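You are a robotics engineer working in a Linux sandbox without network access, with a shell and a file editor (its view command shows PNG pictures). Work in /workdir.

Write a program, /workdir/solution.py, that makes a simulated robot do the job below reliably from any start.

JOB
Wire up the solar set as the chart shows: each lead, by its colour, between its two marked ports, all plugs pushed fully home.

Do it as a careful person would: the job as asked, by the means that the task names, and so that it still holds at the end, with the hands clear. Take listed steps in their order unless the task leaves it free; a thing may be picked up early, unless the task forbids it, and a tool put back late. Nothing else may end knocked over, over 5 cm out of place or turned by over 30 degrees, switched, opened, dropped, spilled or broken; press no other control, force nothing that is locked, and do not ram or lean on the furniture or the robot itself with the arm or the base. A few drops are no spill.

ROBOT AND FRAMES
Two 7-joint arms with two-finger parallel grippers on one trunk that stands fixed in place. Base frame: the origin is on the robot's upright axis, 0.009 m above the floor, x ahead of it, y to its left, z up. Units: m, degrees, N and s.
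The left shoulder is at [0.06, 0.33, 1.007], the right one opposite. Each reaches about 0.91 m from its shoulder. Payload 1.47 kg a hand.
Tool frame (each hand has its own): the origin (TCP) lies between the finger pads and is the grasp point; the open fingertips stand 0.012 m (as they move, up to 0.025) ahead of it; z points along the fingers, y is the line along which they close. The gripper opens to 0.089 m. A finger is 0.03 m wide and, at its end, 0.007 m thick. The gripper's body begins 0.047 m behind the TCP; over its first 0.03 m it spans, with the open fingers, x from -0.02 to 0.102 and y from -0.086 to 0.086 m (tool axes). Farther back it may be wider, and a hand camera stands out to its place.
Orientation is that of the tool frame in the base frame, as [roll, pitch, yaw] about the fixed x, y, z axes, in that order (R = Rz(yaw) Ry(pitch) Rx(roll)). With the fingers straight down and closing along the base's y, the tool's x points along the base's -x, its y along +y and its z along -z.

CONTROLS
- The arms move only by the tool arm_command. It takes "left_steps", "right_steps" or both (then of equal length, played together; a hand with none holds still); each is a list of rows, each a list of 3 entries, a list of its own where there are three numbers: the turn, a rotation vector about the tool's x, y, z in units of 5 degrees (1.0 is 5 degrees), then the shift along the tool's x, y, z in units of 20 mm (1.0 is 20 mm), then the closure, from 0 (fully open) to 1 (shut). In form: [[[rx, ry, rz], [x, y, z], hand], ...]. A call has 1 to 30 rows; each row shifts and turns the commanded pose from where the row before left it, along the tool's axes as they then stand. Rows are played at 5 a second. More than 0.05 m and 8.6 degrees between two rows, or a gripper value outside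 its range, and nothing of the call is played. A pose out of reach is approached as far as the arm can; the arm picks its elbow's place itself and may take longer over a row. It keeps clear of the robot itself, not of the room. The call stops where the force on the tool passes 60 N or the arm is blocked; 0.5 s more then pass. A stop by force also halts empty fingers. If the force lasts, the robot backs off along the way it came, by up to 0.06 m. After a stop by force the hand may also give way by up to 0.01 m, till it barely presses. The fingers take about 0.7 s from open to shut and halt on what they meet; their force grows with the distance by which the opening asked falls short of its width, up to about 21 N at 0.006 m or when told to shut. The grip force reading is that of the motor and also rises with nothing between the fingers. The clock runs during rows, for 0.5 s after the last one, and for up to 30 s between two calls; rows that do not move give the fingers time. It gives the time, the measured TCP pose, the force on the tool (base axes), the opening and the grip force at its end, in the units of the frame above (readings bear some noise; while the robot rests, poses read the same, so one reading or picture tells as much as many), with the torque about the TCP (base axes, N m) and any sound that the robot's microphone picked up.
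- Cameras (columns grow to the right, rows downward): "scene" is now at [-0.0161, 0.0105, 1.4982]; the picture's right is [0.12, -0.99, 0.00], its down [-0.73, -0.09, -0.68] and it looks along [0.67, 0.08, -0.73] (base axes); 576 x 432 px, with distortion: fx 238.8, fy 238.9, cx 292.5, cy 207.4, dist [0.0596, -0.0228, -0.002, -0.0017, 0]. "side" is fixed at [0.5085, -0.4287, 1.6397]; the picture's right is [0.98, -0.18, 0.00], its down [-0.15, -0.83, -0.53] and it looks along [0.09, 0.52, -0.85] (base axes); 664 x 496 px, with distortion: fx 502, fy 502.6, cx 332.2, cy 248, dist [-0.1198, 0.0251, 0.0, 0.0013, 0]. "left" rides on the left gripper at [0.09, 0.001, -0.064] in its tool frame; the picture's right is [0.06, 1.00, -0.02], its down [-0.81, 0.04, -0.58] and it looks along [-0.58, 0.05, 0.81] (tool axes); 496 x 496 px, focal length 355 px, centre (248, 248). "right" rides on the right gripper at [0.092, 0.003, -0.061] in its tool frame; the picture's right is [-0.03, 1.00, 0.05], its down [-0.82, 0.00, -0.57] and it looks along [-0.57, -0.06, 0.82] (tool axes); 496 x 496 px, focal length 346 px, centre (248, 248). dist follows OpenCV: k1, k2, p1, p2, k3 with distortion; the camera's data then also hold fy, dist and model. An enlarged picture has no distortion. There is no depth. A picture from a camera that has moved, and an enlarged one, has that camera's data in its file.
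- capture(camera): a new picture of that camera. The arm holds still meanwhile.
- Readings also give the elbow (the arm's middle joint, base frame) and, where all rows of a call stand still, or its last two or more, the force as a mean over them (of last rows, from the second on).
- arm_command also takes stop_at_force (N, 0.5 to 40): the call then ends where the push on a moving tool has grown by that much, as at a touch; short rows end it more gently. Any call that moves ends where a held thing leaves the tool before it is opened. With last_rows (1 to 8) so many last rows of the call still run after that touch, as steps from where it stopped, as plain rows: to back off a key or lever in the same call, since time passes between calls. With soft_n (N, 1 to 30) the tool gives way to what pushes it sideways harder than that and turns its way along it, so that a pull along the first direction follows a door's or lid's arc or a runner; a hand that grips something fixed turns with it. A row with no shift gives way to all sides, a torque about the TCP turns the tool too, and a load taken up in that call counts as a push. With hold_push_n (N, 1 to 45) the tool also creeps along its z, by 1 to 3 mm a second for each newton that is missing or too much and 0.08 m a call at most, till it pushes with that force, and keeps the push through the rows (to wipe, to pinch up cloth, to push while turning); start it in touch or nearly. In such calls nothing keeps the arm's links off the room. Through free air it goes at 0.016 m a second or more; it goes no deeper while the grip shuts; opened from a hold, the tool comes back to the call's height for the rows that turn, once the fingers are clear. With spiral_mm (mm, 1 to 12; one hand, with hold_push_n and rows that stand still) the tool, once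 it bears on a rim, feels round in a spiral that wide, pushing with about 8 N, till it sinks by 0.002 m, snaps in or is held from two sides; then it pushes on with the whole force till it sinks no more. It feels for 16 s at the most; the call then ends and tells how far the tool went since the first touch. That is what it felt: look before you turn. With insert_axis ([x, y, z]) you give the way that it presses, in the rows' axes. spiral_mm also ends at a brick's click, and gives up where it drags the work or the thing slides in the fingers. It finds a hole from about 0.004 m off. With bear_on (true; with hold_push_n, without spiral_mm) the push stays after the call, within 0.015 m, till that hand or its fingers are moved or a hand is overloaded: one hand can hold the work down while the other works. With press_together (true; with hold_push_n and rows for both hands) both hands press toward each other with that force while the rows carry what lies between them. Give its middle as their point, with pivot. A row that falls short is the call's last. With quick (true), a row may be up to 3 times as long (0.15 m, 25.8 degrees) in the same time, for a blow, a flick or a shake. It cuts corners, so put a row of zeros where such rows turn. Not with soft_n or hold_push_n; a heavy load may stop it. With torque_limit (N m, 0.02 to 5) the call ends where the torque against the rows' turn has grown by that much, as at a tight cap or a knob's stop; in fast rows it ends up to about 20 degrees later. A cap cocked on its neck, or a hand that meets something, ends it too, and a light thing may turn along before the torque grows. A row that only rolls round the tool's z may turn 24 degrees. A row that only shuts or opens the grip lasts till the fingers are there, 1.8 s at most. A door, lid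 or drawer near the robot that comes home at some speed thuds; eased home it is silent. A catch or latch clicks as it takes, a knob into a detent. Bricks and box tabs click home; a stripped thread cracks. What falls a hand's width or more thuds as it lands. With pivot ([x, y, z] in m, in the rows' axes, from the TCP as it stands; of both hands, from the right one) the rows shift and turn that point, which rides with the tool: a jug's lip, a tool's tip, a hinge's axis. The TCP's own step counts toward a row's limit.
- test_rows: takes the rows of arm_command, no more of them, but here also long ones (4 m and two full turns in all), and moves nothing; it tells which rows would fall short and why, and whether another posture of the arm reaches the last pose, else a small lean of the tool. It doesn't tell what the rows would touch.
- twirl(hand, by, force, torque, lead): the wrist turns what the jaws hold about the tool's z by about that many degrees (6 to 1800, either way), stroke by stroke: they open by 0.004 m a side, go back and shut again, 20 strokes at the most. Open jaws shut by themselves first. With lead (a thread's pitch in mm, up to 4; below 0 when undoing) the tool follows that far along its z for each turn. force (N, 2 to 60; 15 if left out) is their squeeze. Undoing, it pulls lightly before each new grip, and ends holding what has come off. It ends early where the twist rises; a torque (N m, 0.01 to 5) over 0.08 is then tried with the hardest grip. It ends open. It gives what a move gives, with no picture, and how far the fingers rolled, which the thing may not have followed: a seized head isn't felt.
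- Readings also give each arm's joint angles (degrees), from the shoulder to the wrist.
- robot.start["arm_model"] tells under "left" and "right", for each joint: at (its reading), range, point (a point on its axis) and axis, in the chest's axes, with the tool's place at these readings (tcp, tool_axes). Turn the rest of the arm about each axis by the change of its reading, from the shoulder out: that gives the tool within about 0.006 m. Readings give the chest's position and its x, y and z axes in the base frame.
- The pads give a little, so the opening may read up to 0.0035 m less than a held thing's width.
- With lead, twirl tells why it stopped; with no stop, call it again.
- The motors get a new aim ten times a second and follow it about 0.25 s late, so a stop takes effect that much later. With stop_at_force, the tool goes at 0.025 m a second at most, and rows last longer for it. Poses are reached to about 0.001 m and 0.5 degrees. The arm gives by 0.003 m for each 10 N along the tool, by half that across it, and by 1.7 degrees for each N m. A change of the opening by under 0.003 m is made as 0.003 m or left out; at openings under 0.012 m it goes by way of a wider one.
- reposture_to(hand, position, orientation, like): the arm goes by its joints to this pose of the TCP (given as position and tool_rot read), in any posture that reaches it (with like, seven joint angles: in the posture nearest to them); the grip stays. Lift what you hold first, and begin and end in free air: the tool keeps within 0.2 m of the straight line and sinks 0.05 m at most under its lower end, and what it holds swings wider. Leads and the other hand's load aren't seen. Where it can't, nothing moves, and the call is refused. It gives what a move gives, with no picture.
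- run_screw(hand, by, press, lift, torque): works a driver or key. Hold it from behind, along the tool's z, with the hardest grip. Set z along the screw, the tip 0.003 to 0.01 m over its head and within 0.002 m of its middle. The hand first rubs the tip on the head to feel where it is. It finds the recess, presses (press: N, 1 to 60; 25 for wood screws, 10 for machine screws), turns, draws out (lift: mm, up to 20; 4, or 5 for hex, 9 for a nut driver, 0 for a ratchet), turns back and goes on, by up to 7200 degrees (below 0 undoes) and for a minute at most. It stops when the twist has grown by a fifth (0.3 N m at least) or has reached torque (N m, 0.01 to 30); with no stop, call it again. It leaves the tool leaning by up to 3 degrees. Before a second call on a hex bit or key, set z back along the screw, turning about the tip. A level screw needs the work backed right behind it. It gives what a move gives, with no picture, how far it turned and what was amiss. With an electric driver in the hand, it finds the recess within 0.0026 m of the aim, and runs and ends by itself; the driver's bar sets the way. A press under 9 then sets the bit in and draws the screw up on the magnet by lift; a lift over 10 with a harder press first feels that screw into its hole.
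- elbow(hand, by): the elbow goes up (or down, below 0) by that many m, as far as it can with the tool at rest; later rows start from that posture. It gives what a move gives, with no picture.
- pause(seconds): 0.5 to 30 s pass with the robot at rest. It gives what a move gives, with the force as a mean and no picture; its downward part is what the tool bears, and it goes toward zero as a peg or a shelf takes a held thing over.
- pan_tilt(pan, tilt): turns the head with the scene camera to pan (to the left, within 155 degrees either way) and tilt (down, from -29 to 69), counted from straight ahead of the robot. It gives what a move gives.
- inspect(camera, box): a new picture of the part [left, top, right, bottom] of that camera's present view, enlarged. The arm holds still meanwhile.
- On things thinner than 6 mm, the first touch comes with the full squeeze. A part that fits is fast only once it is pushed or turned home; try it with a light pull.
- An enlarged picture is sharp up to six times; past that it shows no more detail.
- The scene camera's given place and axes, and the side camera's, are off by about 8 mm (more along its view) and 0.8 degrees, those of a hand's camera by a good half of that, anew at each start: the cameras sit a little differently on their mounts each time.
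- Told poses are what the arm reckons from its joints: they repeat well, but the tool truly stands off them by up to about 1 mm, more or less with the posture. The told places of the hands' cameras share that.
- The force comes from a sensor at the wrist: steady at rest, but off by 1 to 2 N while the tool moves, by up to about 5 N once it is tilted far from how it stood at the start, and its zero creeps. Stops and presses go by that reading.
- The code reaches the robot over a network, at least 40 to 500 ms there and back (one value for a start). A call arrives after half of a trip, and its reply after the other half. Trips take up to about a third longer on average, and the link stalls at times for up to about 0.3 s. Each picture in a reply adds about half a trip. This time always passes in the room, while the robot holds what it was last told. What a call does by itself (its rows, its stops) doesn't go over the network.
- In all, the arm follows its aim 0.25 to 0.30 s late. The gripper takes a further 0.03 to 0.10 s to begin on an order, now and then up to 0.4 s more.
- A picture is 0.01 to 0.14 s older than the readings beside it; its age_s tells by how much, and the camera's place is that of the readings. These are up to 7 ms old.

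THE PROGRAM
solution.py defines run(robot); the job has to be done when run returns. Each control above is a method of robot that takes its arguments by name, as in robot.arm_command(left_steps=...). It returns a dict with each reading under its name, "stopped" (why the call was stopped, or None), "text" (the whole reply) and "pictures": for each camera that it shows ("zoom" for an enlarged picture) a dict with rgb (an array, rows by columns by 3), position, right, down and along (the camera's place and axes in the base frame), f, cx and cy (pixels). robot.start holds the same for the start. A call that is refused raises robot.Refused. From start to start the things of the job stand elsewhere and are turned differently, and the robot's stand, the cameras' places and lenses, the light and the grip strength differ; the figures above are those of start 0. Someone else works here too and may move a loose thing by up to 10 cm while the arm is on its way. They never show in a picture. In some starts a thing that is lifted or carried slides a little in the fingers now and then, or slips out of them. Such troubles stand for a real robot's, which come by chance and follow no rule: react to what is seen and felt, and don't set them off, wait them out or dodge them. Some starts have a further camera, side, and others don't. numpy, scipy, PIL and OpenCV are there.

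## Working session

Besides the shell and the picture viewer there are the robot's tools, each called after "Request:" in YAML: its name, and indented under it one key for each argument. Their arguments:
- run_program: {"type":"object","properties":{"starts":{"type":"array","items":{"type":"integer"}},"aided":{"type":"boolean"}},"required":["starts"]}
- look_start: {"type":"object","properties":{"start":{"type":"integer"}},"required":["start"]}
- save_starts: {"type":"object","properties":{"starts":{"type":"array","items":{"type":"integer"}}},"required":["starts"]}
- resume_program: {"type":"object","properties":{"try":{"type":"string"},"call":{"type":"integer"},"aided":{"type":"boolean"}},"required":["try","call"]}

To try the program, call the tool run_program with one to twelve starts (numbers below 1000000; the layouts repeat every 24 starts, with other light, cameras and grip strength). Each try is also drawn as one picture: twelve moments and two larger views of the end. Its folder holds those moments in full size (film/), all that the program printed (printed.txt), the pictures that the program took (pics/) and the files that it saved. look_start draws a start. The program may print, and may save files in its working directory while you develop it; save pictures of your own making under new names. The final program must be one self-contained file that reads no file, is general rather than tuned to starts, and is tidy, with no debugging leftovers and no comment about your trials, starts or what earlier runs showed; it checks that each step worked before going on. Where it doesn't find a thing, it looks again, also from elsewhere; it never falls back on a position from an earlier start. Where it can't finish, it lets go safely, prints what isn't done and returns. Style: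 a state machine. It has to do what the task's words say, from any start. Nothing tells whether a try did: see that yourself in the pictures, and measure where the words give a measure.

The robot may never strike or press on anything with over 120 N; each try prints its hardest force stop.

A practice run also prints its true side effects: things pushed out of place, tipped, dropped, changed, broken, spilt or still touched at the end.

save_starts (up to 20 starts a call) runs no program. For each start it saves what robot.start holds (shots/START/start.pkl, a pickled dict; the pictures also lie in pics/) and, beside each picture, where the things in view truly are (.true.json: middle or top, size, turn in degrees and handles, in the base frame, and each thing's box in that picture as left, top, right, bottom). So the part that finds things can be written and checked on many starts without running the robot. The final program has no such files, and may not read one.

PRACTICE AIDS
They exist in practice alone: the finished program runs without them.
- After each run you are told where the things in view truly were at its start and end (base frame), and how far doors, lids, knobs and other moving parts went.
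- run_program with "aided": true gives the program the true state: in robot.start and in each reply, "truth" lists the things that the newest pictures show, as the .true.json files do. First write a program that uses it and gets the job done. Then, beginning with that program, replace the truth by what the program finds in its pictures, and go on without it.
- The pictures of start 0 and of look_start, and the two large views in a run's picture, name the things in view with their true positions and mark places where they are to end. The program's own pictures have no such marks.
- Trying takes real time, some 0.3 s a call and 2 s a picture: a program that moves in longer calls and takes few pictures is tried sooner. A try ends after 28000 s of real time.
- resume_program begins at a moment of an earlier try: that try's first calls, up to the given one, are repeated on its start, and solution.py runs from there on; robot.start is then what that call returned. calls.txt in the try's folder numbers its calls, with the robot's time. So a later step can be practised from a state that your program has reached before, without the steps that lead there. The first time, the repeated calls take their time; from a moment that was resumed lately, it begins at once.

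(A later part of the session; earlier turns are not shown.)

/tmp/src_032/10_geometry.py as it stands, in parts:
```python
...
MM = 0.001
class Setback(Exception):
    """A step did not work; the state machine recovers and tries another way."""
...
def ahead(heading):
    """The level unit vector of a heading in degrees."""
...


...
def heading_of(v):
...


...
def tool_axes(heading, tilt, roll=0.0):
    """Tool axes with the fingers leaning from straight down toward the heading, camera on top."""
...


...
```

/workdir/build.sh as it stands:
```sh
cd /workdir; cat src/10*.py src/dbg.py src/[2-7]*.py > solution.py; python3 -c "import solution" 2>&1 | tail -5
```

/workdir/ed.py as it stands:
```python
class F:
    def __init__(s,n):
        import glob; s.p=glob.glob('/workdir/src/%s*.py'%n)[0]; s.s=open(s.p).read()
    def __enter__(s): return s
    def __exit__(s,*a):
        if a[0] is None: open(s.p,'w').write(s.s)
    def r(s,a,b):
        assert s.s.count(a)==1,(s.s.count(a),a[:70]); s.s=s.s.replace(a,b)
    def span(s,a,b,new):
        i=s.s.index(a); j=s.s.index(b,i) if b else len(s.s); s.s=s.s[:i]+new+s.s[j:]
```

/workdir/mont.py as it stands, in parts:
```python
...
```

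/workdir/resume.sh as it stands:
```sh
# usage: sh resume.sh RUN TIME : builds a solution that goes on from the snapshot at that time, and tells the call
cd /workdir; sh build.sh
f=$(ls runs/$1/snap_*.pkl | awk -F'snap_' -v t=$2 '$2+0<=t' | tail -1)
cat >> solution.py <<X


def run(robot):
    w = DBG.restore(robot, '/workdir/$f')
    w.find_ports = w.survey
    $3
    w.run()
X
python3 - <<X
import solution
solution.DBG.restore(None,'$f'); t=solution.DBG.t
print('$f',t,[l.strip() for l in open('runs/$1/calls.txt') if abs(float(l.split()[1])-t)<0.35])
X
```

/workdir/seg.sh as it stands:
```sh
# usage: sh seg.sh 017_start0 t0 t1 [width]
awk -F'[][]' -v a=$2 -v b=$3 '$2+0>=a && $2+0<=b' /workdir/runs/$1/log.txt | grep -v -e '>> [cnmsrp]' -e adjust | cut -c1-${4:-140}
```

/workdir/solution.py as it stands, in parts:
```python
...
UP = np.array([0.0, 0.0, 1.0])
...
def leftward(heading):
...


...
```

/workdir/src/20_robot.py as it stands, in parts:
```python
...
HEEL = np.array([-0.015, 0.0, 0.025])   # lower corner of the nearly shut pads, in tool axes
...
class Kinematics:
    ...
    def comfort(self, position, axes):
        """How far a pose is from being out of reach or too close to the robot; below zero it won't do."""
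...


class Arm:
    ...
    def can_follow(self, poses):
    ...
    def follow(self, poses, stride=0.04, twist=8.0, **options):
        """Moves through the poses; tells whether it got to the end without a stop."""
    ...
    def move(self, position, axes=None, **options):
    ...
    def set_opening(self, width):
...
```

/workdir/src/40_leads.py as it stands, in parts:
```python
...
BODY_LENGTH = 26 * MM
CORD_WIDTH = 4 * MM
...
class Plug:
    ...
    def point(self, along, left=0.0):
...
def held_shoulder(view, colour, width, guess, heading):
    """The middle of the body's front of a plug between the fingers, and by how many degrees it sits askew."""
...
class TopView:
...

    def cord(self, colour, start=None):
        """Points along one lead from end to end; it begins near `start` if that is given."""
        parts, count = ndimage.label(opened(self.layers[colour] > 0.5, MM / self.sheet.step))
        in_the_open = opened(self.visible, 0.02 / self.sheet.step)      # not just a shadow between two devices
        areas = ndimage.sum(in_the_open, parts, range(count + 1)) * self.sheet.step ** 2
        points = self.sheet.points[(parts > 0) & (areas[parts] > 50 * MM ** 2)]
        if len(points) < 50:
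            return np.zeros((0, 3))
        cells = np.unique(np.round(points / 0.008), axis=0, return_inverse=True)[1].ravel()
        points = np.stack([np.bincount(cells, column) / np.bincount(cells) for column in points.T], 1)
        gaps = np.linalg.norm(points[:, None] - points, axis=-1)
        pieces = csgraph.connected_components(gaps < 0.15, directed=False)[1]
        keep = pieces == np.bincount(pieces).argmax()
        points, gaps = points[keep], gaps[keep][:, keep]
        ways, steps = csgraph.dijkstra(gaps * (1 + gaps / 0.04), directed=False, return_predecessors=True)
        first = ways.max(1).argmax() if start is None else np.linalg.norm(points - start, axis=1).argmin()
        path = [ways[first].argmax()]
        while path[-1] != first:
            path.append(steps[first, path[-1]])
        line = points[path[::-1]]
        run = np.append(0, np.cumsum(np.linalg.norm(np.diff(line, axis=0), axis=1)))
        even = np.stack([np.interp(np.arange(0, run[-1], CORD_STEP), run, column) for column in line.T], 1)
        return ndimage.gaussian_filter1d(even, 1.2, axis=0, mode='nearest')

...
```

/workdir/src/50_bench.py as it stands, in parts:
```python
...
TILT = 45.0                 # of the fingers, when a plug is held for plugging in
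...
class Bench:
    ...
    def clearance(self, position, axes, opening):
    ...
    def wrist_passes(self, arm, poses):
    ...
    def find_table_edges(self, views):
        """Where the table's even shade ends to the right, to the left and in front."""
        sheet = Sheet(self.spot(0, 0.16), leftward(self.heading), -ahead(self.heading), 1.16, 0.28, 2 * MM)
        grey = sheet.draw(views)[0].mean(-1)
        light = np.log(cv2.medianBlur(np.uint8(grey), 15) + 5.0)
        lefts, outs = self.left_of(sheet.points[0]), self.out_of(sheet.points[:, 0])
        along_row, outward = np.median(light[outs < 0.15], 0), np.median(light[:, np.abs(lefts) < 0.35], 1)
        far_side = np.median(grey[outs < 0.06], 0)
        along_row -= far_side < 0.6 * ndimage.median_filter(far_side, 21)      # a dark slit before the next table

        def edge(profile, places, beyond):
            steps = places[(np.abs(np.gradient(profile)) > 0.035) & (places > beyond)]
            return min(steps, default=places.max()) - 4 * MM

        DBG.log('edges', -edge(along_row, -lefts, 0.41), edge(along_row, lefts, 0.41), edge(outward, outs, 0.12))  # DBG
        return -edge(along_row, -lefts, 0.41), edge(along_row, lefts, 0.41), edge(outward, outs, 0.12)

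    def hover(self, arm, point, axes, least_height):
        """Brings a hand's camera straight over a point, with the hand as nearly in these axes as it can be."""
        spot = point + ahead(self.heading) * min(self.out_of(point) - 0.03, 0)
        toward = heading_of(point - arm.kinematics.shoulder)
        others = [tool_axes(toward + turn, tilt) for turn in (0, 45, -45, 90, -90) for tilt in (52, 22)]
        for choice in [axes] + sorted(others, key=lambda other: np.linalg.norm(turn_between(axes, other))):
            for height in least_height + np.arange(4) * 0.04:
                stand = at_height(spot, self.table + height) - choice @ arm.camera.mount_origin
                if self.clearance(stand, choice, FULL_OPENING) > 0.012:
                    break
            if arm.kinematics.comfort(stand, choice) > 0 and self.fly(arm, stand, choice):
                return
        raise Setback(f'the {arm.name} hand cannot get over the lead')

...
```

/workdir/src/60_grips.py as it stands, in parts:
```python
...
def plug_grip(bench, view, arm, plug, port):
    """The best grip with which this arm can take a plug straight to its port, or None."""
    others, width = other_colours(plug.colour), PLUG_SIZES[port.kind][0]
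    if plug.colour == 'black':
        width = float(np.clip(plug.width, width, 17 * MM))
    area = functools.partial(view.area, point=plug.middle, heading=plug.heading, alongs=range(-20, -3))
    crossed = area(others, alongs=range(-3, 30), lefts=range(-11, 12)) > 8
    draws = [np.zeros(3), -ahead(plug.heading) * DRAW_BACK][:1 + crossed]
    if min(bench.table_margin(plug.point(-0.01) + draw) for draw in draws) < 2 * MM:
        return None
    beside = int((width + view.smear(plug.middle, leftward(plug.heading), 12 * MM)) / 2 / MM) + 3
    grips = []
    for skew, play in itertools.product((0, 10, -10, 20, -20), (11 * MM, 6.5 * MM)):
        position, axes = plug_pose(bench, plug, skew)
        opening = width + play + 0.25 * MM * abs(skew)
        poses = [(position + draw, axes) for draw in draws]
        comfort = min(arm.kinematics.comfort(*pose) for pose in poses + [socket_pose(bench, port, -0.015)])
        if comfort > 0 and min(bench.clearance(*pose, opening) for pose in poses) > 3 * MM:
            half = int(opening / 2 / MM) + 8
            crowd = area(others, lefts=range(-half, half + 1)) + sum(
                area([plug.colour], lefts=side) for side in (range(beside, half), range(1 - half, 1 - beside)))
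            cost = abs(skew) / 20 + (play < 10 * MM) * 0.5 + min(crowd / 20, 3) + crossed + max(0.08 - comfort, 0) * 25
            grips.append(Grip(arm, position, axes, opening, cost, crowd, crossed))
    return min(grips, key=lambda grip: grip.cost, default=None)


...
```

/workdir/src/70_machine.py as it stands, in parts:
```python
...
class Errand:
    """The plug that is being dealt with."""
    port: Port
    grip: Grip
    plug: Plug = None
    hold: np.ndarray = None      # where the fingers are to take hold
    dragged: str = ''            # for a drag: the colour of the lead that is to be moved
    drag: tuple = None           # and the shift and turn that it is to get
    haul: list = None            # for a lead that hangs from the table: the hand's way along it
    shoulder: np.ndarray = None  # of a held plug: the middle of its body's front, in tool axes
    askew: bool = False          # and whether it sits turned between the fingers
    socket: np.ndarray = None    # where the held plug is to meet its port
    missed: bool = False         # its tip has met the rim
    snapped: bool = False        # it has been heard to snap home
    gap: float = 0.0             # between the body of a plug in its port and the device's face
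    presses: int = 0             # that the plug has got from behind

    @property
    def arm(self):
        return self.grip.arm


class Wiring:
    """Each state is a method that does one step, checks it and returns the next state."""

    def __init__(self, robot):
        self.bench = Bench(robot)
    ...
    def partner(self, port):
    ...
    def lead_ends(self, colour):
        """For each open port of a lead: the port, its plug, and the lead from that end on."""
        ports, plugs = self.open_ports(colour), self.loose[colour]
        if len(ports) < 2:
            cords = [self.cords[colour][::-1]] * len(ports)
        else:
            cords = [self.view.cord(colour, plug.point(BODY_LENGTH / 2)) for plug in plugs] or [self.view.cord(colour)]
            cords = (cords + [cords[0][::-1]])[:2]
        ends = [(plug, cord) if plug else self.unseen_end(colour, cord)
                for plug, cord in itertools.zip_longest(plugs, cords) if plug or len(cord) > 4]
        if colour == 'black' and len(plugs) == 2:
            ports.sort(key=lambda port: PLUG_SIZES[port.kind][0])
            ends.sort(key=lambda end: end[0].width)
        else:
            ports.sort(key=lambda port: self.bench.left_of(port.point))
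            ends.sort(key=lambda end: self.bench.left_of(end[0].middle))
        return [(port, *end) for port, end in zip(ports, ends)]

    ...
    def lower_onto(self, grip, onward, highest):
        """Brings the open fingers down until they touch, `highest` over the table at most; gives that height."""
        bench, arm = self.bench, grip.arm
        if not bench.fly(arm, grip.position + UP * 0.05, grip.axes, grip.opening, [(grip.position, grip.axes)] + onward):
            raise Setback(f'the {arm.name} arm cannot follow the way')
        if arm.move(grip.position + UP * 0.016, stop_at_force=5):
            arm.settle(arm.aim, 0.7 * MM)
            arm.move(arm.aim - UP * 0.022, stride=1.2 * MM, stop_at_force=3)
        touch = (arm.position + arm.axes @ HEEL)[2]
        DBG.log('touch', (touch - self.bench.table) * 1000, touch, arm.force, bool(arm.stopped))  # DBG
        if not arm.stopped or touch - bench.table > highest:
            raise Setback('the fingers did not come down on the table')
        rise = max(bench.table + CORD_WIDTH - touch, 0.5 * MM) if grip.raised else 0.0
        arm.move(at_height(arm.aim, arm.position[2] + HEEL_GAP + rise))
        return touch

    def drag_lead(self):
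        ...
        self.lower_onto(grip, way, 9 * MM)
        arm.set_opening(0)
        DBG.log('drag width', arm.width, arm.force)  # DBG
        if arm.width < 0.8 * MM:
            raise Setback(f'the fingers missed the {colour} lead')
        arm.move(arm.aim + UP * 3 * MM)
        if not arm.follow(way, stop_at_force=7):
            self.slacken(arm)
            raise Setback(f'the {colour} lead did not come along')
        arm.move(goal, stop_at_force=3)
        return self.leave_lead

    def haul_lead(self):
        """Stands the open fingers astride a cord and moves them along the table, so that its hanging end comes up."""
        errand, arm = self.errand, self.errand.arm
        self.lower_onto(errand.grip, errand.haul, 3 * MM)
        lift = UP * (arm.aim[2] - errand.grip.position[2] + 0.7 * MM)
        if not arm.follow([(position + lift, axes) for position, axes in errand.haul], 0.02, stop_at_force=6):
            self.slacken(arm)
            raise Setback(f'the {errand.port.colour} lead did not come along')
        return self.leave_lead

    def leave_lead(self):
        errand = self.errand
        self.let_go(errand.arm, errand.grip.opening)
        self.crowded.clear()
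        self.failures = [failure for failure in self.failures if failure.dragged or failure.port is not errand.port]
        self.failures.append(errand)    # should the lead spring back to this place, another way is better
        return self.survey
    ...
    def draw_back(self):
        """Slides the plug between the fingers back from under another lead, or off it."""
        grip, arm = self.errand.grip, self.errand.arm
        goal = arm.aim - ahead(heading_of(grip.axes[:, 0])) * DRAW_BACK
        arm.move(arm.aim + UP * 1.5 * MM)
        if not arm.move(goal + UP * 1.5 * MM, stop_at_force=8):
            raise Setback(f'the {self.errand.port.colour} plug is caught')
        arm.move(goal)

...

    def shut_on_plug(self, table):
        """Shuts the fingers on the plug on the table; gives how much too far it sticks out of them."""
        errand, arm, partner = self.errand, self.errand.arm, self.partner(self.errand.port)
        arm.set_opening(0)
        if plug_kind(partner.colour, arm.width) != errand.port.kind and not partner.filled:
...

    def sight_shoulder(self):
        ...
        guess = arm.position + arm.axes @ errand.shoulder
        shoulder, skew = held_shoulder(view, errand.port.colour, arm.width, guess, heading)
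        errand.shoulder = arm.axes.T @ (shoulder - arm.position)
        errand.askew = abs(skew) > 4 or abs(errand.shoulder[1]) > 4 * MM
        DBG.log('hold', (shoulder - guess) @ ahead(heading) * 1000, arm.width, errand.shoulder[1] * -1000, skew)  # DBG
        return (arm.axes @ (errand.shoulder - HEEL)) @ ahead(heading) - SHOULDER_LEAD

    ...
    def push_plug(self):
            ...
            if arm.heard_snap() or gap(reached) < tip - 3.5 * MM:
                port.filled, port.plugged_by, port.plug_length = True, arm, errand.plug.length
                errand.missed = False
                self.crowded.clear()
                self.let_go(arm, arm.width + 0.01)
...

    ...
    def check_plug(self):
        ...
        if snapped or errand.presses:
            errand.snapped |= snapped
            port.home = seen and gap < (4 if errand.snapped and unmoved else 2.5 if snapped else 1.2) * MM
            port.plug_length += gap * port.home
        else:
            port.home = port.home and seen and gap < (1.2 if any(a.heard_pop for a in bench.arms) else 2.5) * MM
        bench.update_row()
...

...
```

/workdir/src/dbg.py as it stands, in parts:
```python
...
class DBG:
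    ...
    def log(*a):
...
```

View /tmp/m.png

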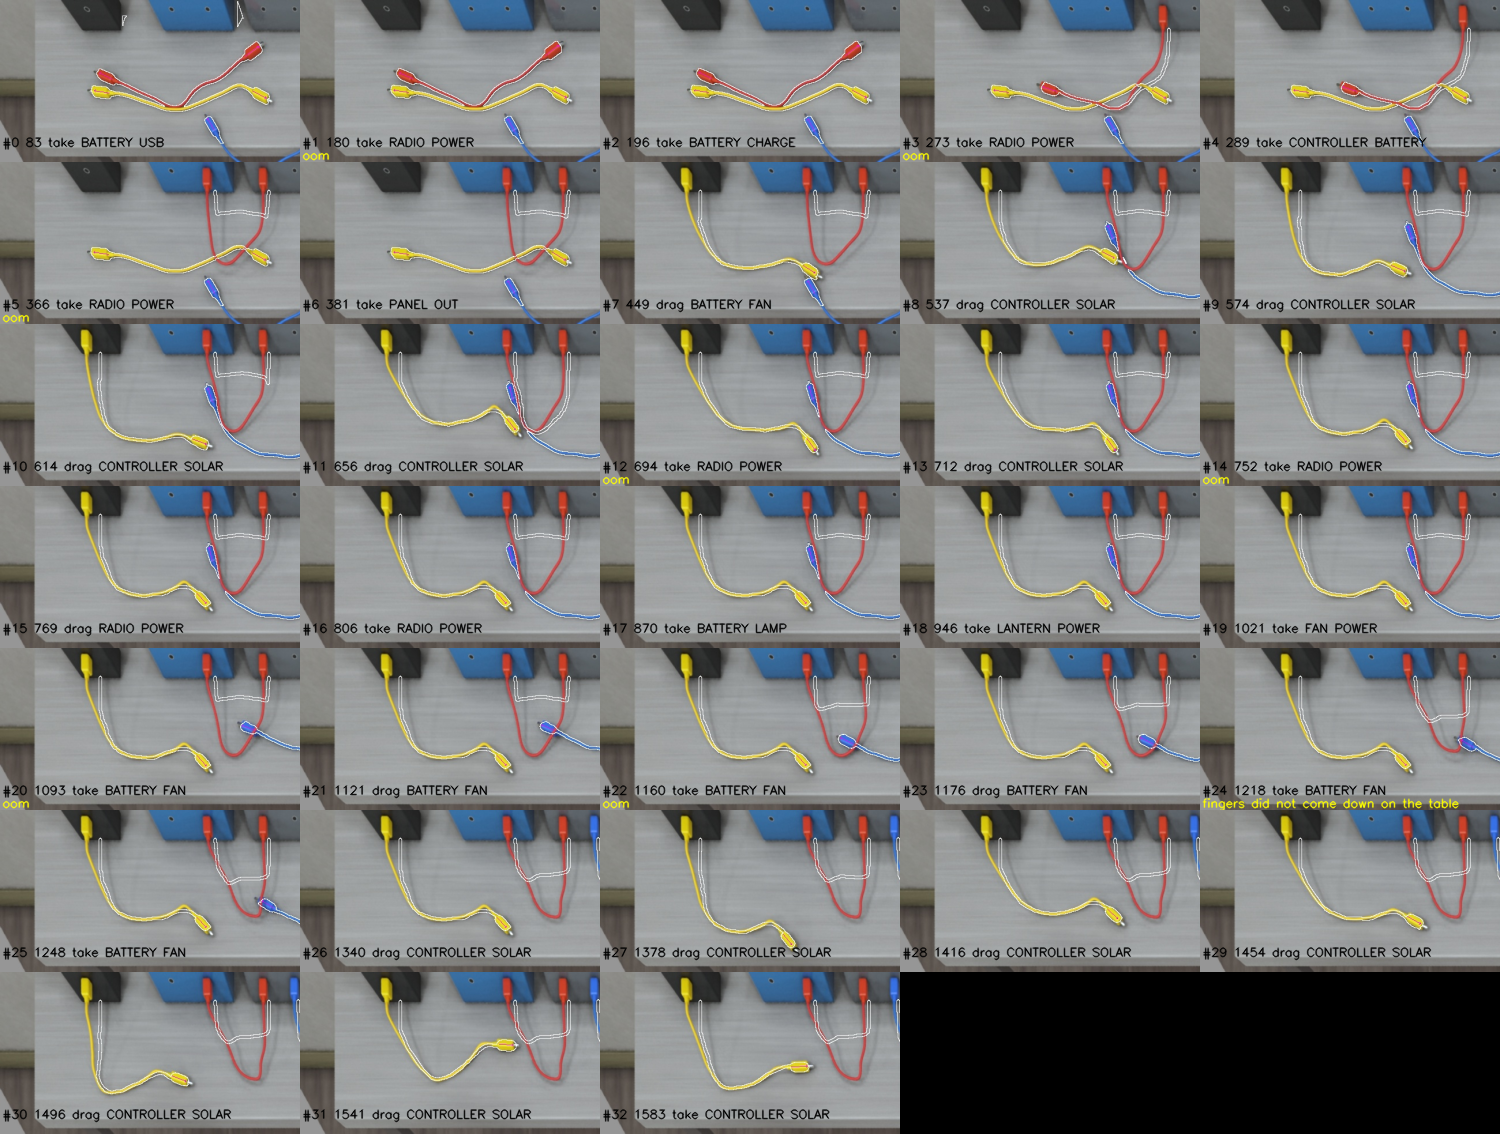

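```bash
cd /workdir && cp -r src src_037 && grep -n "^class Port" -A26 src/32_ports.py && python3 - <<'E'
from ed import F
with F('60') as f:
    f.r("""            cost = abs(skew) / 20 + (play < 10 * MM) * 0.5 + min(crowd / 20, 3) + crossed + max(0.08 - comfort, 0) * 25
""", """            wedging = abs(skew) / (5 if port.kind == 'usb_a' else 15)
            cost = wedging + (play < 10 * MM) * 0.5 + min(crowd / 20, 3) + crossed + max(0.08 - comfort, 0) * 25
""")
with F('40') as f:
    f.r('''    def cord(self, colour, start=None):
        """Points along one lead from end to end; it begins near `start` if that is given."""''',
        '''    def cord(self, colour, *ends):
        """Points along one lead from end to end; the first end, or both, may be given."""''')
    f.r("""        first = ways.max(1).argmax() if start is None else np.linalg.norm(points - start, axis=1).argmin()
        path = [ways[first].argmax()]
""", """        given = [np.linalg.norm(points - end, axis=1).argmin() for end in ends]
        first = given[0] if given else ways.max(1).argmax()
        path = given[1:] or [ways[first].argmax()]
""")
with F('50') as f:
    f.span("        DBG.log('edges'", "    def hover(", """        right, left = edge(along_row, -lefts, 0.41), edge(along_row, lefts, 0.41)
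        if abs(right - left) > 0.05:        # one edge is hidden; the row stands about midway between them
            right = left = min(right, left) - 0.015
        DBG.log('edges', -right, left, edge(outward, outs, 0.12))  # DBG
        return -right, left, edge(outward, outs, 0.12)

""")
with F('70') as f:
    f.r("""            cords = [self.view.cord(colour, plug.point(BODY_LENGTH / 2)) for plug in plugs] or [self.view.cord(colour)]
            cords = (cords + [cords[0][::-1]])[:2]
""", """            tips = [plug.point(BODY_LENGTH / 2) for plug in plugs]
            sure = all(plug.score > 0.75 for plug in plugs)
            cords = [self.view.cord(colour, *tips)] if sure else [self.view.cord(colour, tip) for tip in tips]
            cords = (cords + [cords[0][::-1]])[:2]
""")
    f.r("""    askew: bool = False          # and whether it sits turned between the fingers
""", """    skew: float = 0.0            # and by how many degrees it sits turned between the fingers
""")
    f.r("""        return self.grip.arm

""", """        return self.grip.arm

    @property
    def askew(self):
        return abs(self.skew) > 4 or abs(self.shoulder[1]) > 4 * MM

""")
    f.r("shoulder, skew = held_shoulder(", "shoulder, errand.skew = held_shoulder(")
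    f.r("""        errand.askew = abs(skew) > 4 or abs(errand.shoulder[1]) > 4 * MM
""", "")
    f.r("errand.shoulder[1] * -1000, skew)  # DBG", "errand.shoulder[1] * -1000, errand.skew)  # DBG")
    f.span("        grip, arm = self.errand.grip, self.errand.arm\n        error = self.shut_on_plug(table)", "    def shut_on_plug(", """        errand, arm, opening = self.errand, self.errand.arm, self.errand.grip.opening
        error = self.shut_on_plug(table)
        for _ in range(3):
            if abs(error) < 2 * MM and not errand.askew:
                break
            heading = heading_of(arm.aim_axes[:, 0])
            heel = arm.aim + arm.aim_axes @ HEEL + ahead(heading) * error
            for axes in (tool_axes(heading + errand.skew * errand.askew, TILT), arm.aim_axes):
                pose = heel - axes @ HEEL, axes
                if self.bench.clearance(*pose, opening) > 3 * MM and arm.kinematics.comfort(*pose) > 0:
                    break
            arm.set_opening(opening)
            arm.move(*pose, stride=2 * MM, twist=3.0, stop_at_force=10)
            error = self.shut_on_plug(table)
        return error

""")
    f.r("""        rise = max(bench.table + CORD_WIDTH - touch, 0.5 * MM) if grip.raised else 0.0
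""", """        rise = max(bench.table + CORD_WIDTH - touch, 0.5 * MM) + MM if grip.raised else 0.0
""")
    f.r("""                port.filled, port.plugged_by, port.plug_length = True, arm, errand.plug.length
                errand.missed = False
""", """                port.filled, port.plugged_by, port.plug_length = True, arm, errand.plug.length
                errand.missed = port.snapped = False
""")
    f.r("""            errand.snapped |= snapped
            port.home = seen and gap < (4 if errand.snapped and unmoved else 2.5 if snapped else 1.2) * MM
""", """            errand.snapped |= snapped
            port.snapped |= snapped
            latched = errand.snapped or port.snapped and errand.presses > 1
            port.home = seen and latched and gap < (4 if errand.snapped and unmoved else 2.5 if snapped else 1.2) * MM
""")
    f.r("""            raise Setback(f'the {colour} lead did not come along')
        arm.move(goal, stop_at_force=3)
        return self.leave_lead
""", """            raise Setback(f'the {colour} lead did not come along')
        if abs(turn) > 30 and errand.plug and errand.port.attempts > 1 and self.partner(errand.port).filled:
            self.overbend(arm, np.sign(turn))
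        arm.move(goal, axes, stop_at_force=3)
        return self.leave_lead

    def overbend(self, arm, side):
        \"\"\"Turns a held plug well past the way it is to lie, and back, so that its cord keeps some of the bend.\"\"\"
        bench, pivot, poses = self.bench, arm.aim + arm.aim_axes @ HEEL, [(arm.aim, arm.aim_axes)]
        for angle in range(15, 91, 15):
            swing = Rotation.from_euler('z', side * angle, degrees=True).as_matrix()
            pose = pivot + swing @ (arm.aim - pivot), swing @ arm.aim_axes
            if not (bench.clearance(*pose, 0.02) > 0.01 and bench.wrist_passes(arm, [pose])
                    and arm.can_follow(poses + [pose])):
                break
            poses.append(pose)
        DBG.log('overbend', len(poses) * 15 - 15)  # DBG
        arm.follow(poses, stop_at_force=7)
        arm.move(*poses[0], stop_at_force=10)
""")
E
sed -n '/def find_table_edges/,/def hover/p' src/50_bench.py | tail -12
```

```text
15:class Port:
16-    device: str
17-    label: str
18-    kind: str
19-    point: np.ndarray
20-    colour: str = ''
21-    filled: bool = False                         # a plug is in it
22-    home: bool = False                           # and has been seen to be fully in
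23-    attempts: int = 0
24-    missed_by: list = field(default_factory=list)  # the arm, for each time that a plug did not find it
25-    springy: bool = False                        # its plug has sprung out of fingers that eased their grip
26-    plug_length: float = 0.0                     # of the body of the plug that is in it
27-    plugged_by: Arm = None
28-    sighting: tuple = ()                         # view and pixel in which the head saw it
29-    as_seen_by: dict = field(default_factory=dict)  # its place as each arm has measured it
30-
31-    def __str__(self):
32-        return f'{self.device} {self.label}'
33-
34-
35-def word_pattern(ink):
36-    """A word's ink, cropped to its bounds and brought to one size, as a unit vector."""
37-    rows, cols = np.nonzero(ink > 0.45 * ink.max())
38-    if len(rows) < 12:
39-        return np.zeros(96 * 16)
40-    crop = ink[rows.min():rows.max() + 1, cols.min():cols.max() + 1].astype(np.float32)
41-    pattern = cv2.GaussianBlur(cv2.resize(crop, (96, 16), interpolation=cv2.INTER_AREA), (0, 0), 1.6, sigmaY=1.0)

        def edge(profile, places, beyond):
            steps = places[(np.abs(np.gradient(profile)) > 0.035) & (places > beyond)]
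            return min(steps, default=places.max()) - 4 * MM

        right, left = edge(along_row, -lefts, 0.41), edge(along_row, lefts, 0.41)
        if abs(right - left) > 0.05:        # one edge is hidden; the row stands about midway between them
            right = left = min(right, left) - 0.015
        DBG.log('edges', -right, left, edge(outward, outs, 0.12))  # DBG
        return -right, left, edge(outward, outs, 0.12)

    def hover(self, arm, point, axes, least_height):
```

```bash
cd /workdir && python3 - <<'E'
from ed import F
with F('32') as f:
    f.r("""    home: bool = False                           # and has been seen to be fully in
""", """    snapped: bool = False                        # it has been heard to snap
    home: bool = False                           # and has been seen to be fully in
""")
with F('50') as f:
    f.span("        def edge(profile, places, beyond):", "    def hover(", """        def edge(profile, places, beyond, unseen):
            steps = places[(np.abs(np.gradient(profile)) > 0.035) & (places > beyond)]
            return min(steps, default=unseen) - 4 * MM

        half = edge(along_row, np.abs(lefts), 0.41, lefts.max()) - 0.01     # the row stands about in the middle
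        edges = -edge(along_row, -lefts, 0.41, half), edge(along_row, lefts, 0.41, half)
        DBG.log('edges', *edges, edge(outward, outs, 0.12, outs.max()))  # DBG
        return *edges, edge(outward, outs, 0.12, outs.max())

""")
E
sh resume.sh 037_start75 574
```

```text
runs/037_start75/snap_0569.pkl 569.2 ['436 569.2 s arm_command']
```

```bash
cd /workdir && sh resume.sh 037_start75 574 "for p in w.bench.ports: p.attempts = p.attempts if p.colour=='yellow' else 20"
```

```text
runs/037_start75/snap_0569.pkl 569.2 ['436 569.2 s arm_command']
```

Request:
resume_program:
  try: "037_start75"
  call: 436

```text
start 75: the program ran to its end; ended at 877 s after 235 calls; force stops 0; side effects: none; picture: runs/038_start75/film.png
truly, at the start (base frame, m): yellow lead middle [0.66, -0.149, 0.753]; yellow plug middle [0.754, -0.043, 0.756], turned -43.0 degrees; yellow plug middle [0.58, -0.259, 0.756], turned 114.0 degrees; red lead middle [0.676, -0.161, 0.753]; red plug middle [0.769, -0.067, 0.756], turned -61.0 degrees; red plug middle [0.65, -0.296, 0.756], turned 179.0 degrees; blue lead middle [0.452, -0.344, 0.751]; blue plug middle [0.59, -0.159, 0.756], turned -97.0 degrees; blue plug middle [0.287, -0.533, 0.756], turned 111.0 degrees; green lead middle [0.394, -0.524, 0.752]; green plug middle [0.531, -0.382, 0.756], turned -35.0 degrees; green plug middle [0.237, -0.644, 0.756], turned 127.0 degrees; black lead middle [0.403, -0.559, 0.752]; black plug middle [0.524, -0.473, 0.754], turned -61.0 degrees; black plug middle [0.322, -0.678, 0.754], turned 160.0 degrees; red thumb nut middle [0.157, -0.972, 0.759], turned 11.0 degrees
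truly, at the end (base frame, m): yellow lead middle [0.731, -0.113, 0.776]; yellow plug middle [0.831, -0.1, 0.789], turned -127.0 degrees; yellow plug middle [0.745, -0.211, 0.789], turned -127.0 degrees; red lead middle [0.62, -0.245, 0.777]; red plug middle [0.709, -0.259, 0.789], turned -127.0 degrees; red plug middle [0.653, -0.332, 0.789], turned -127.0 degrees; blue lead middle [0.477, -0.353, 0.752]; blue plug middle [0.67, -0.196, 0.756], turned -101.0 degrees; blue plug middle [0.284, -0.537, 0.756], turned 106.0 degrees; green lead middle [0.394, -0.524, 0.752]; green plug middle [0.531, -0.382, 0.756], turned -35.0 degrees; green plug middle [0.237, -0.644, 0.756], turned 127.0 degrees; black lead middle [0.433, -0.473, 0.768]; black plug middle [0.557, -0.455, 0.79], turned -126.0 degrees; black plug middle [0.348, -0.585, 0.755], turned 158.0 degrees
Not done: the blue lead is not home in HOUSE BATTERY FAN.
Not done: the green lead is not home in HOUSE BATTERY LAMP.
Not done: the black lead is not home in WEATHER RADIO POWER.
Not done: the green lead is not home in CAMP LANTERN POWER.
Not done: the blue lead is not home in CABIN FAN POWER.
```

```bash
cd /workdir && sh seg.sh 038_start75 0 830 | grep -v "choose\|pic"; python3 story.py 038_start75 0 6 0 520 5; sh resume.sh 037_start68 155 "plug_grip0=plug_grip; globals()['plug_pose']=(lambda f: lambda b,p,s=0.0: f(b,p,s-10*(p.colour=='black')))(plug_pose); [setattr(p,'attempts',18 if p.label=='USB' else 20) for p in w.bench.ports]"
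```

```text
[571] >> drag_lead ('CHARGE CONTROLLER SOLAR', 'right')
[581] drag yellow False False [0.2317 0.0777 0.006 ] [0.2617 0.1339 0.006 ] turn 35 skew 0 tilt 20 crowd 0
[593] touch 0.0152 0.7497 [ 0.3 -0.6  0. ] True
[595] drag width 0.0029 [ 0.6 -0.5 -0.4]
[601] >> leave_lead 
[613] >> drag_lead ('CHARGE CONTROLLER SOLAR', 'right')
[623] drag yellow False False [0.266  0.1301 0.006 ] [0.296  0.1764 0.006 ] turn 0 skew 0 tilt 20 crowd 0
[633] touch 0.0863 0.7498 [ 1.  -0.4  0.2] True
[635] drag width 0.0032 [ 0.8 -0.5 -0.2]
[641] >> leave_lead 
[652] >> drag_lead ('CHARGE CONTROLLER SOLAR', 'right')
[662] drag yellow False False [0.2558 0.1713 0.006 ] [0.2258 0.1547 0.006 ] turn 35 skew 0 tilt 20 crowd 0
[671] touch 0.025 0.7497 [ 0.7 -0.4  0.3] True
[673] drag width 0.0032 [ 0.8 -0.2 -0.1]
[678] >> leave_lead 
[690] >> drag_lead ('CHARGE CONTROLLER SOLAR', 'right')
[700] drag yellow False False [0.2454 0.1502 0.006 ] [0.2754 0.155  0.006 ] turn 35 skew 0 tilt 20 crowd 0
[712] touch 0.2055 0.7499 [ 0.9 -0.3  0.5] True
[714] drag width 0.0032 [ 0.7 -0.4  0. ]
[719] >> leave_lead 
[744] >> take_plug ('CHARGE CONTROLLER SOLAR', 'left')
[759] touch 0.5315 0.7502 [ 0.5 -0.1  1.4] True
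[762] hold 3.45 0.0128 0.981 0
[768] hold 3.6 0.0133 0.5339 0
[773] hold 3.0 0.0128 0.5318 -2
[778] hold 3.9 0.0133 1.2847 0
[778] width 0.0133 0.0136 0.0282 1.0 [ 0.4 -0.1  0.5] 3.2846 0.0 False
[787] hold -0.15 0.0133 0.8345 0
[787] >> line_up 
[787] aside round -0.38 -0.54 0.8345
[802] push [-13.5  12.5  -1.5] ['heard: snap']
[804] pushed 0.2745 ['heard: snap']
[813] gap CHARGE CONTROLLER SOLAR True 141.0 -0.6902 True
7
runs/037_start68/snap_0149.pkl 149.6 ['135 149.6 s arm_command']
```

View /tmp/m.png

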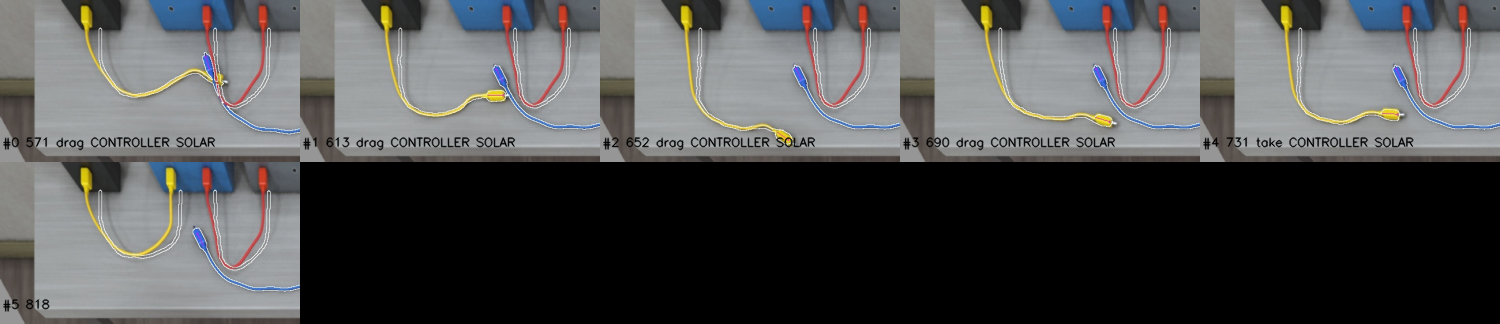

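Request:
resume_program:
  try: "037_start68"
  call: 135

```text
start 68: the program ran to its end; ended at 277 s after 107 calls; force stops 0; side effects: none; picture: runs/039_start68/film.png
truly, at the start (base frame, m): yellow lead middle [0.577, 0.388, 0.747]; yellow plug middle [0.589, 0.532, 0.75], turned -3.0 degrees; yellow plug middle [0.566, 0.255, 0.75], turned -168.0 degrees; red lead middle [0.618, 0.423, 0.744]; red plug middle [0.656, 0.556, 0.747], turned -16.0 degrees; red plug middle [0.645, 0.287, 0.747], turned -158.0 degrees; blue lead middle [0.621, 0.06, 0.744]; blue plug middle [0.61, 0.34, 0.747], turned 15.0 degrees; blue plug middle [0.703, -0.206, 0.747], turned -150.0 degrees; green lead middle [0.57, -0.02, 0.744]; green plug middle [0.575, 0.175, 0.747], turned -34.0 degrees; green plug middle [0.573, -0.219, 0.747], turned 168.0 degrees; black lead middle [0.681, 0.006, 0.745]; black plug middle [0.634, 0.142, 0.746], turned 52.0 degrees; black plug middle [0.721, -0.137, 0.746], turned -165.0 degrees
truly, at the end (base frame, m): yellow lead middle [0.577, 0.388, 0.747]; yellow plug middle [0.589, 0.532, 0.75], turned -3.0 degrees; yellow plug middle [0.566, 0.255, 0.75], turned -168.0 degrees; red lead middle [0.618, 0.423, 0.744]; red plug middle [0.656, 0.556, 0.747], turned -16.0 degrees; red plug middle [0.645, 0.287, 0.747], turned -158.0 degrees; blue lead middle [0.621, 0.06, 0.744]; blue plug middle [0.61, 0.34, 0.747], turned 15.0 degrees; blue plug middle [0.703, -0.206, 0.747], turned -150.0 degrees; green lead middle [0.57, -0.02, 0.744]; green plug middle [0.575, 0.175, 0.747], turned -34.0 degrees; green plug middle [0.573, -0.219, 0.747], turned 168.0 degrees; black lead middle [0.618, -0.029, 0.746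]; black plug middle [0.633, 0.114, 0.746], turned 22.0 degrees; black plug middle [0.626, -0.173, 0.746], turned -166.0 degrees
Not done: the yellow lead is not home in SOLAR PANEL OUT.
Not done: the yellow lead is not home in CHARGE CONTROLLER SOLAR.
Not done: the red lead is not home in CHARGE CONTROLLER BATTERY.
Not done: the red lead is not home in HOUSE BATTERY CHARGE.
Not done: the blue lead is not home in HOUSE BATTERY FAN.
Not done: the green lead is not home in HOUSE BATTERY LAMP.
Not done: the black lead is not home in HOUSE BATTERY USB.
Not done: the black lead is not home in WEATHER RADIO POWER.
Not done: the green lead is not home in CAMP LANTERN POWER.
Not done: the blue lead is not home in CABIN FAN POWER.
```

```bash
cd /workdir && sh seg.sh 039_start68 0 830 250; python3 mont.py /tmp/m.png 2 740 runs/039_start68/d00[1-5]*.jpg
```

```text
[155] pic 1
[155] choose [('black', 'USB', 'l', 'T', 3.8), ('black', 'USB', 'r', 'T', 0.5)]
[174] >> take_plug ('HOUSE BATTERY USB', 'right')
[194] touch -2.0281 0.7406 [-2.1 -1.2  0. ] True
[197] hold -0.0 0.0183 2.1357 10
[202] hold 0.15 0.0183 2.1358 10
[206] hold -0.0 0.0183 2.2857 10
[211] hold -0.0 0.0183 2.2857 10
[211] width 0.0183 0.0163 0.0268 0.9869 [-1.8 -1.2 -0.9] 0.8947 6.0 False
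[211] SETBACK the black plug does not sit well in the fingers
[224] pic 3
[224] choose [('black', 'USB', 'l', 'T', 3.8), ('black', 'USB', 'r', 'T', 2.5)]
[224] >> take_plug ('HOUSE BATTERY USB', 'right')
[246] touch -1.7281 0.7409 [-2.2 -0.9 -0.5] True
[249] hold -0.45 0.0183 4.4202 10
[254] hold 0.15 0.0183 1.8714 10
[258] hold -0.45 0.0183 4.4199 10
[263] hold 0.6 0.018 2.0228 10
[263] width 0.018 0.0163 0.0267 0.9719 [-2.1 -0.8 -1. ] 0.9735 7.0 False
[263] SETBACK the black plug does not sit well in the fingers
[276] pic 5
[276] choose []
[276] >> finish 
[276] END [20, 20, 20, 20, 20, 20, 20, 20, 20, 20] [0, 0, 0, 0, 0, 0, 0, 0, 0, 0] 4.0387
```

View /tmp/m.png

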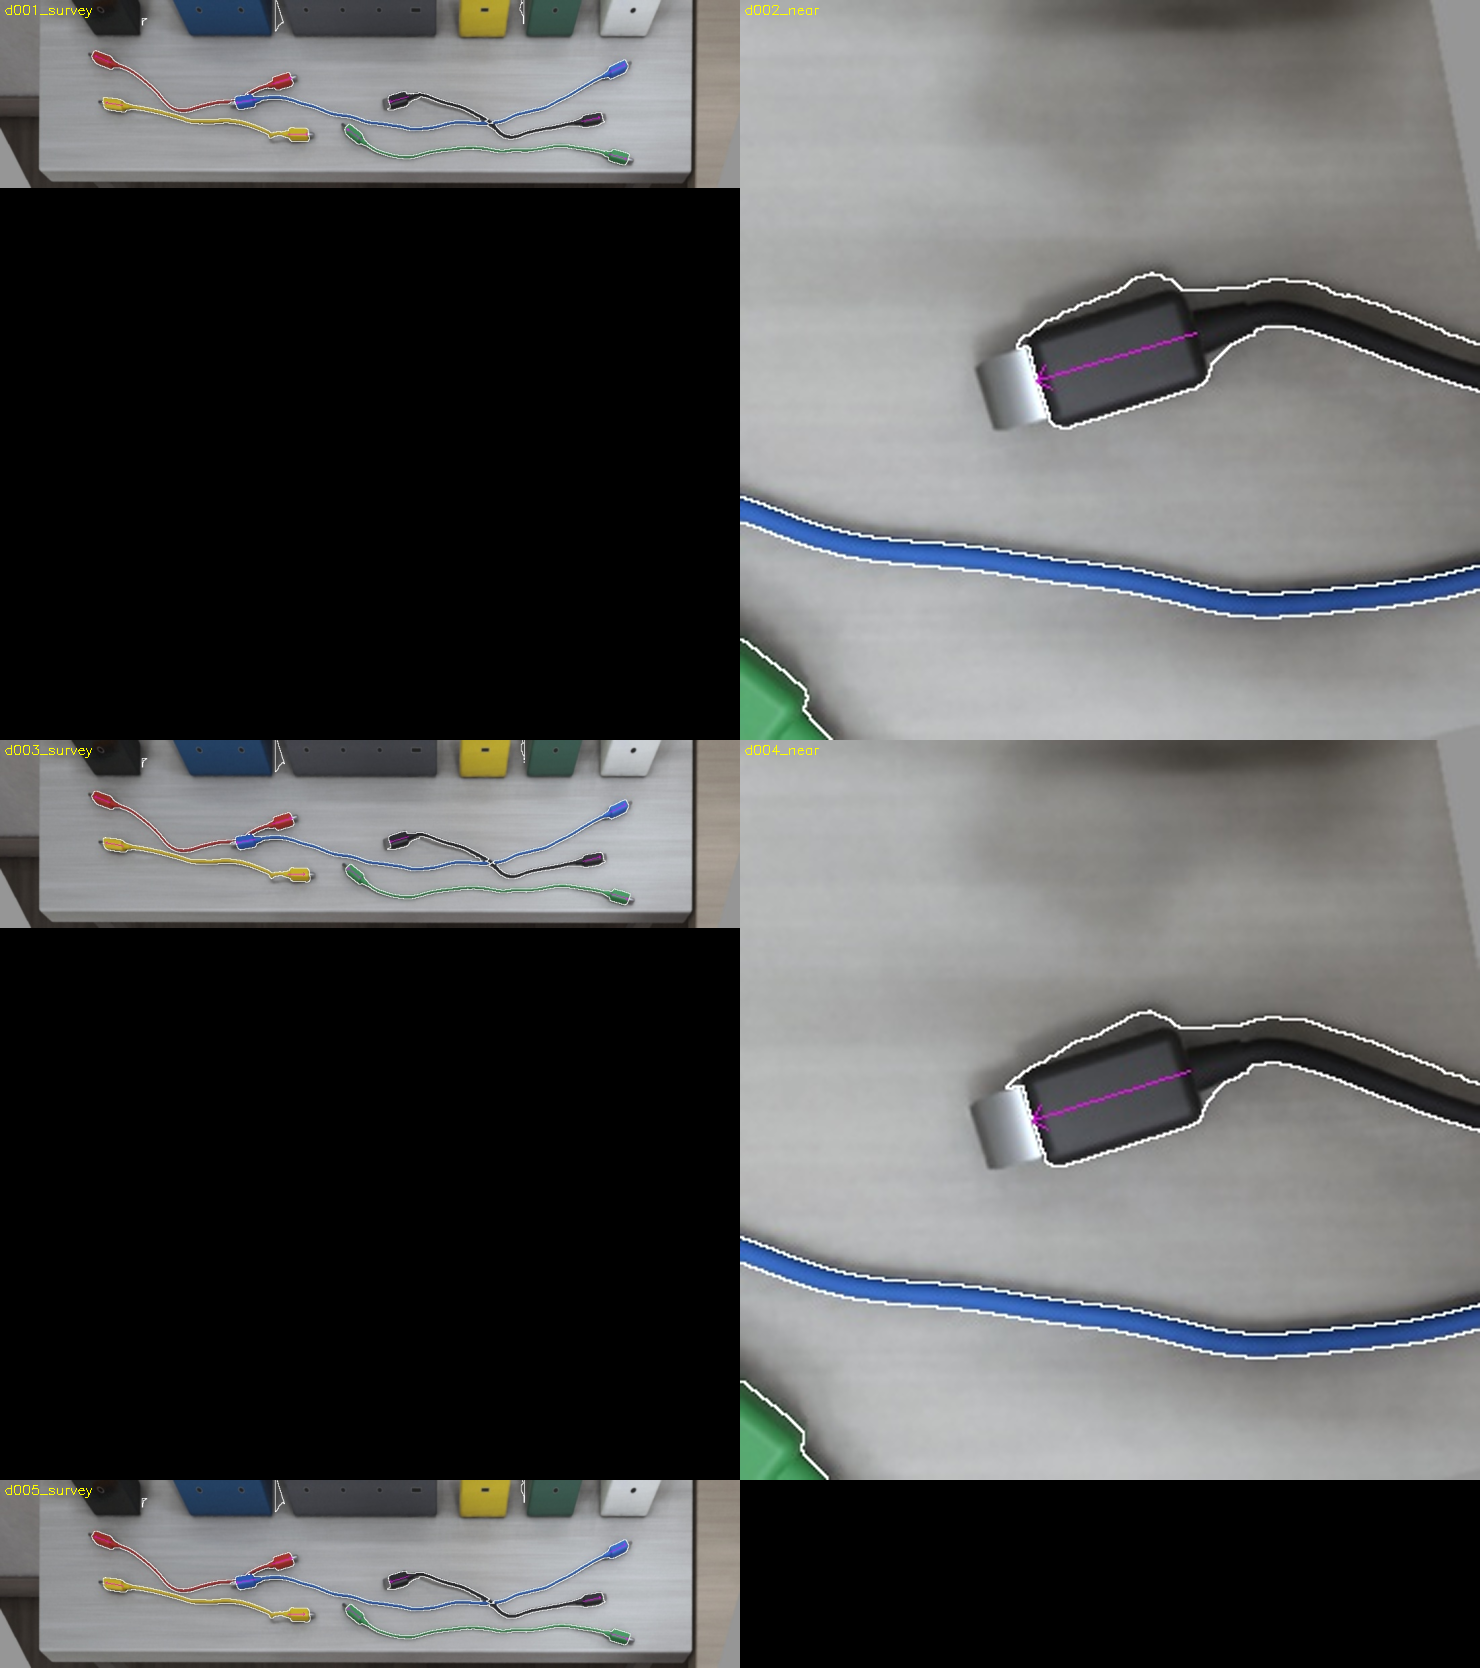

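```bash
cd /workdir && sh resume.sh 037_start68 155 "experiment(w)" && cat >> solution.py <<'E'


def experiment(w):
    [setattr(p,'attempts',19 if p.label=='USB' else 20) for p in w.bench.ports]
    DBG.snapshot=lambda w:None
    def seat(table):
        e,arm=w.errand,w.errand.arm; op=e.grip.opening
        h=heading_of(arm.aim_axes[:,0]); heel=arm.aim+arm.aim_axes@HEEL
        def go(tilt=45,d=np.zeros(3),turn=0,**k):
            ax=tool_axes(h+turn,tilt); r=arm.move(heel+d-ax@HEEL,ax,stride=1.5*MM,twist=3.0,**k); DBG.log('  go',tilt,d,turn,r,arm.force,arm.width)
        def look(tag):
            DBG.log(tag)
            try: w.shut_on_plug(table)
            except Setback as s: DBG.log(s)
        look('plain')
        arm.set_opening(op); go(54); arm.set_opening(0); DBG.log('  w',arm.width); go(45,stop_at_force=25); look('pitch')
        arm.set_opening(op); look('plain')
        arm.set_opening(op); go(45,UP*2*MM); arm.set_opening(0); DBG.log('  w',arm.width)
        for z in (0,-2,-4,-6): go(45,UP*z*MM)
        go(); look('slide')
        arm.set_opening(op); look('plain')
        arm.set_opening(op); go(45,ahead(h)*5*MM); look('deep5')
        arm.set_opening(op); go(45,ahead(h)*10*MM); look('deep10')
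        arm.set_opening(arm.width+1*MM); DBG.log('  w',arm.width); go(); look('back')
        arm.set_opening(op); look('plain')
        arm.set_opening(op); go(45,-leftward(h)*15*MM); look('side15')
        arm.set_opening(op); go(45,-leftward(h)*22*MM); look('side22')
        raise Setback('done')
    w.seat_in_fingers=seat
E
```

```text
runs/037_start68/snap_0149.pkl 149.6 ['135 149.6 s arm_command']
```

Request:
resume_program:
  try: "037_start68"
  call: 135

```text
start 68: the program ran to its end; ended at 270 s after 100 calls; force stops 0; side effects: none; picture: runs/040_start68/film.png
truly, at the start (base frame, m): yellow lead middle [0.577, 0.388, 0.747]; yellow plug middle [0.589, 0.532, 0.75], turned -3.0 degrees; yellow plug middle [0.566, 0.255, 0.75], turned -168.0 degrees; red lead middle [0.618, 0.423, 0.744]; red plug middle [0.656, 0.556, 0.747], turned -16.0 degrees; red plug middle [0.645, 0.287, 0.747], turned -158.0 degrees; blue lead middle [0.621, 0.06, 0.744]; blue plug middle [0.61, 0.34, 0.747], turned 15.0 degrees; blue plug middle [0.703, -0.206, 0.747], turned -150.0 degrees; green lead middle [0.57, -0.02, 0.744]; green plug middle [0.575, 0.175, 0.747], turned -34.0 degrees; green plug middle [0.573, -0.219, 0.747], turned 168.0 degrees; black lead middle [0.681, 0.006, 0.745]; black plug middle [0.634, 0.142, 0.746], turned 52.0 degrees; black plug middle [0.721, -0.137, 0.746], turned -165.0 degrees
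truly, at the end (base frame, m): yellow lead middle [0.577, 0.388, 0.747]; yellow plug middle [0.589, 0.532, 0.75], turned -3.0 degrees; yellow plug middle [0.566, 0.255, 0.75], turned -168.0 degrees; red lead middle [0.618, 0.423, 0.744]; red plug middle [0.656, 0.556, 0.747], turned -16.0 degrees; red plug middle [0.645, 0.287, 0.747], turned -158.0 degrees; blue lead middle [0.621, 0.06, 0.744]; blue plug middle [0.61, 0.34, 0.747], turned 15.0 degrees; blue plug middle [0.703, -0.206, 0.747], turned -150.0 degrees; green lead middle [0.57, -0.02, 0.744]; green plug middle [0.575, 0.175, 0.747], turned -34.0 degrees; green plug middle [0.573, -0.219, 0.747], turned 168.0 degrees; black lead middle [0.626, -0.029, 0.747]; black plug middle [0.656, 0.112, 0.746], turned 13.0 degrees; black plug middle [0.626, -0.173, 0.746], turned -169.0 degrees
Not done: the yellow lead is not home in SOLAR PANEL OUT.
Not done: the yellow lead is not home in CHARGE CONTROLLER SOLAR.
Not done: the red lead is not home in CHARGE CONTROLLER BATTERY.
Not done: the red lead is not home in HOUSE BATTERY CHARGE.
Not done: the blue lead is not home in HOUSE BATTERY FAN.
Not done: the green lead is not home in HOUSE BATTERY LAMP.
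Not done: the black lead is not home in HOUSE BATTERY USB.
Not done: the black lead is not home in WEATHER RADIO POWER.
Not done: the green lead is not home in CAMP LANTERN POWER.
Not done: the blue lead is not home in CABIN FAN POWER.
```

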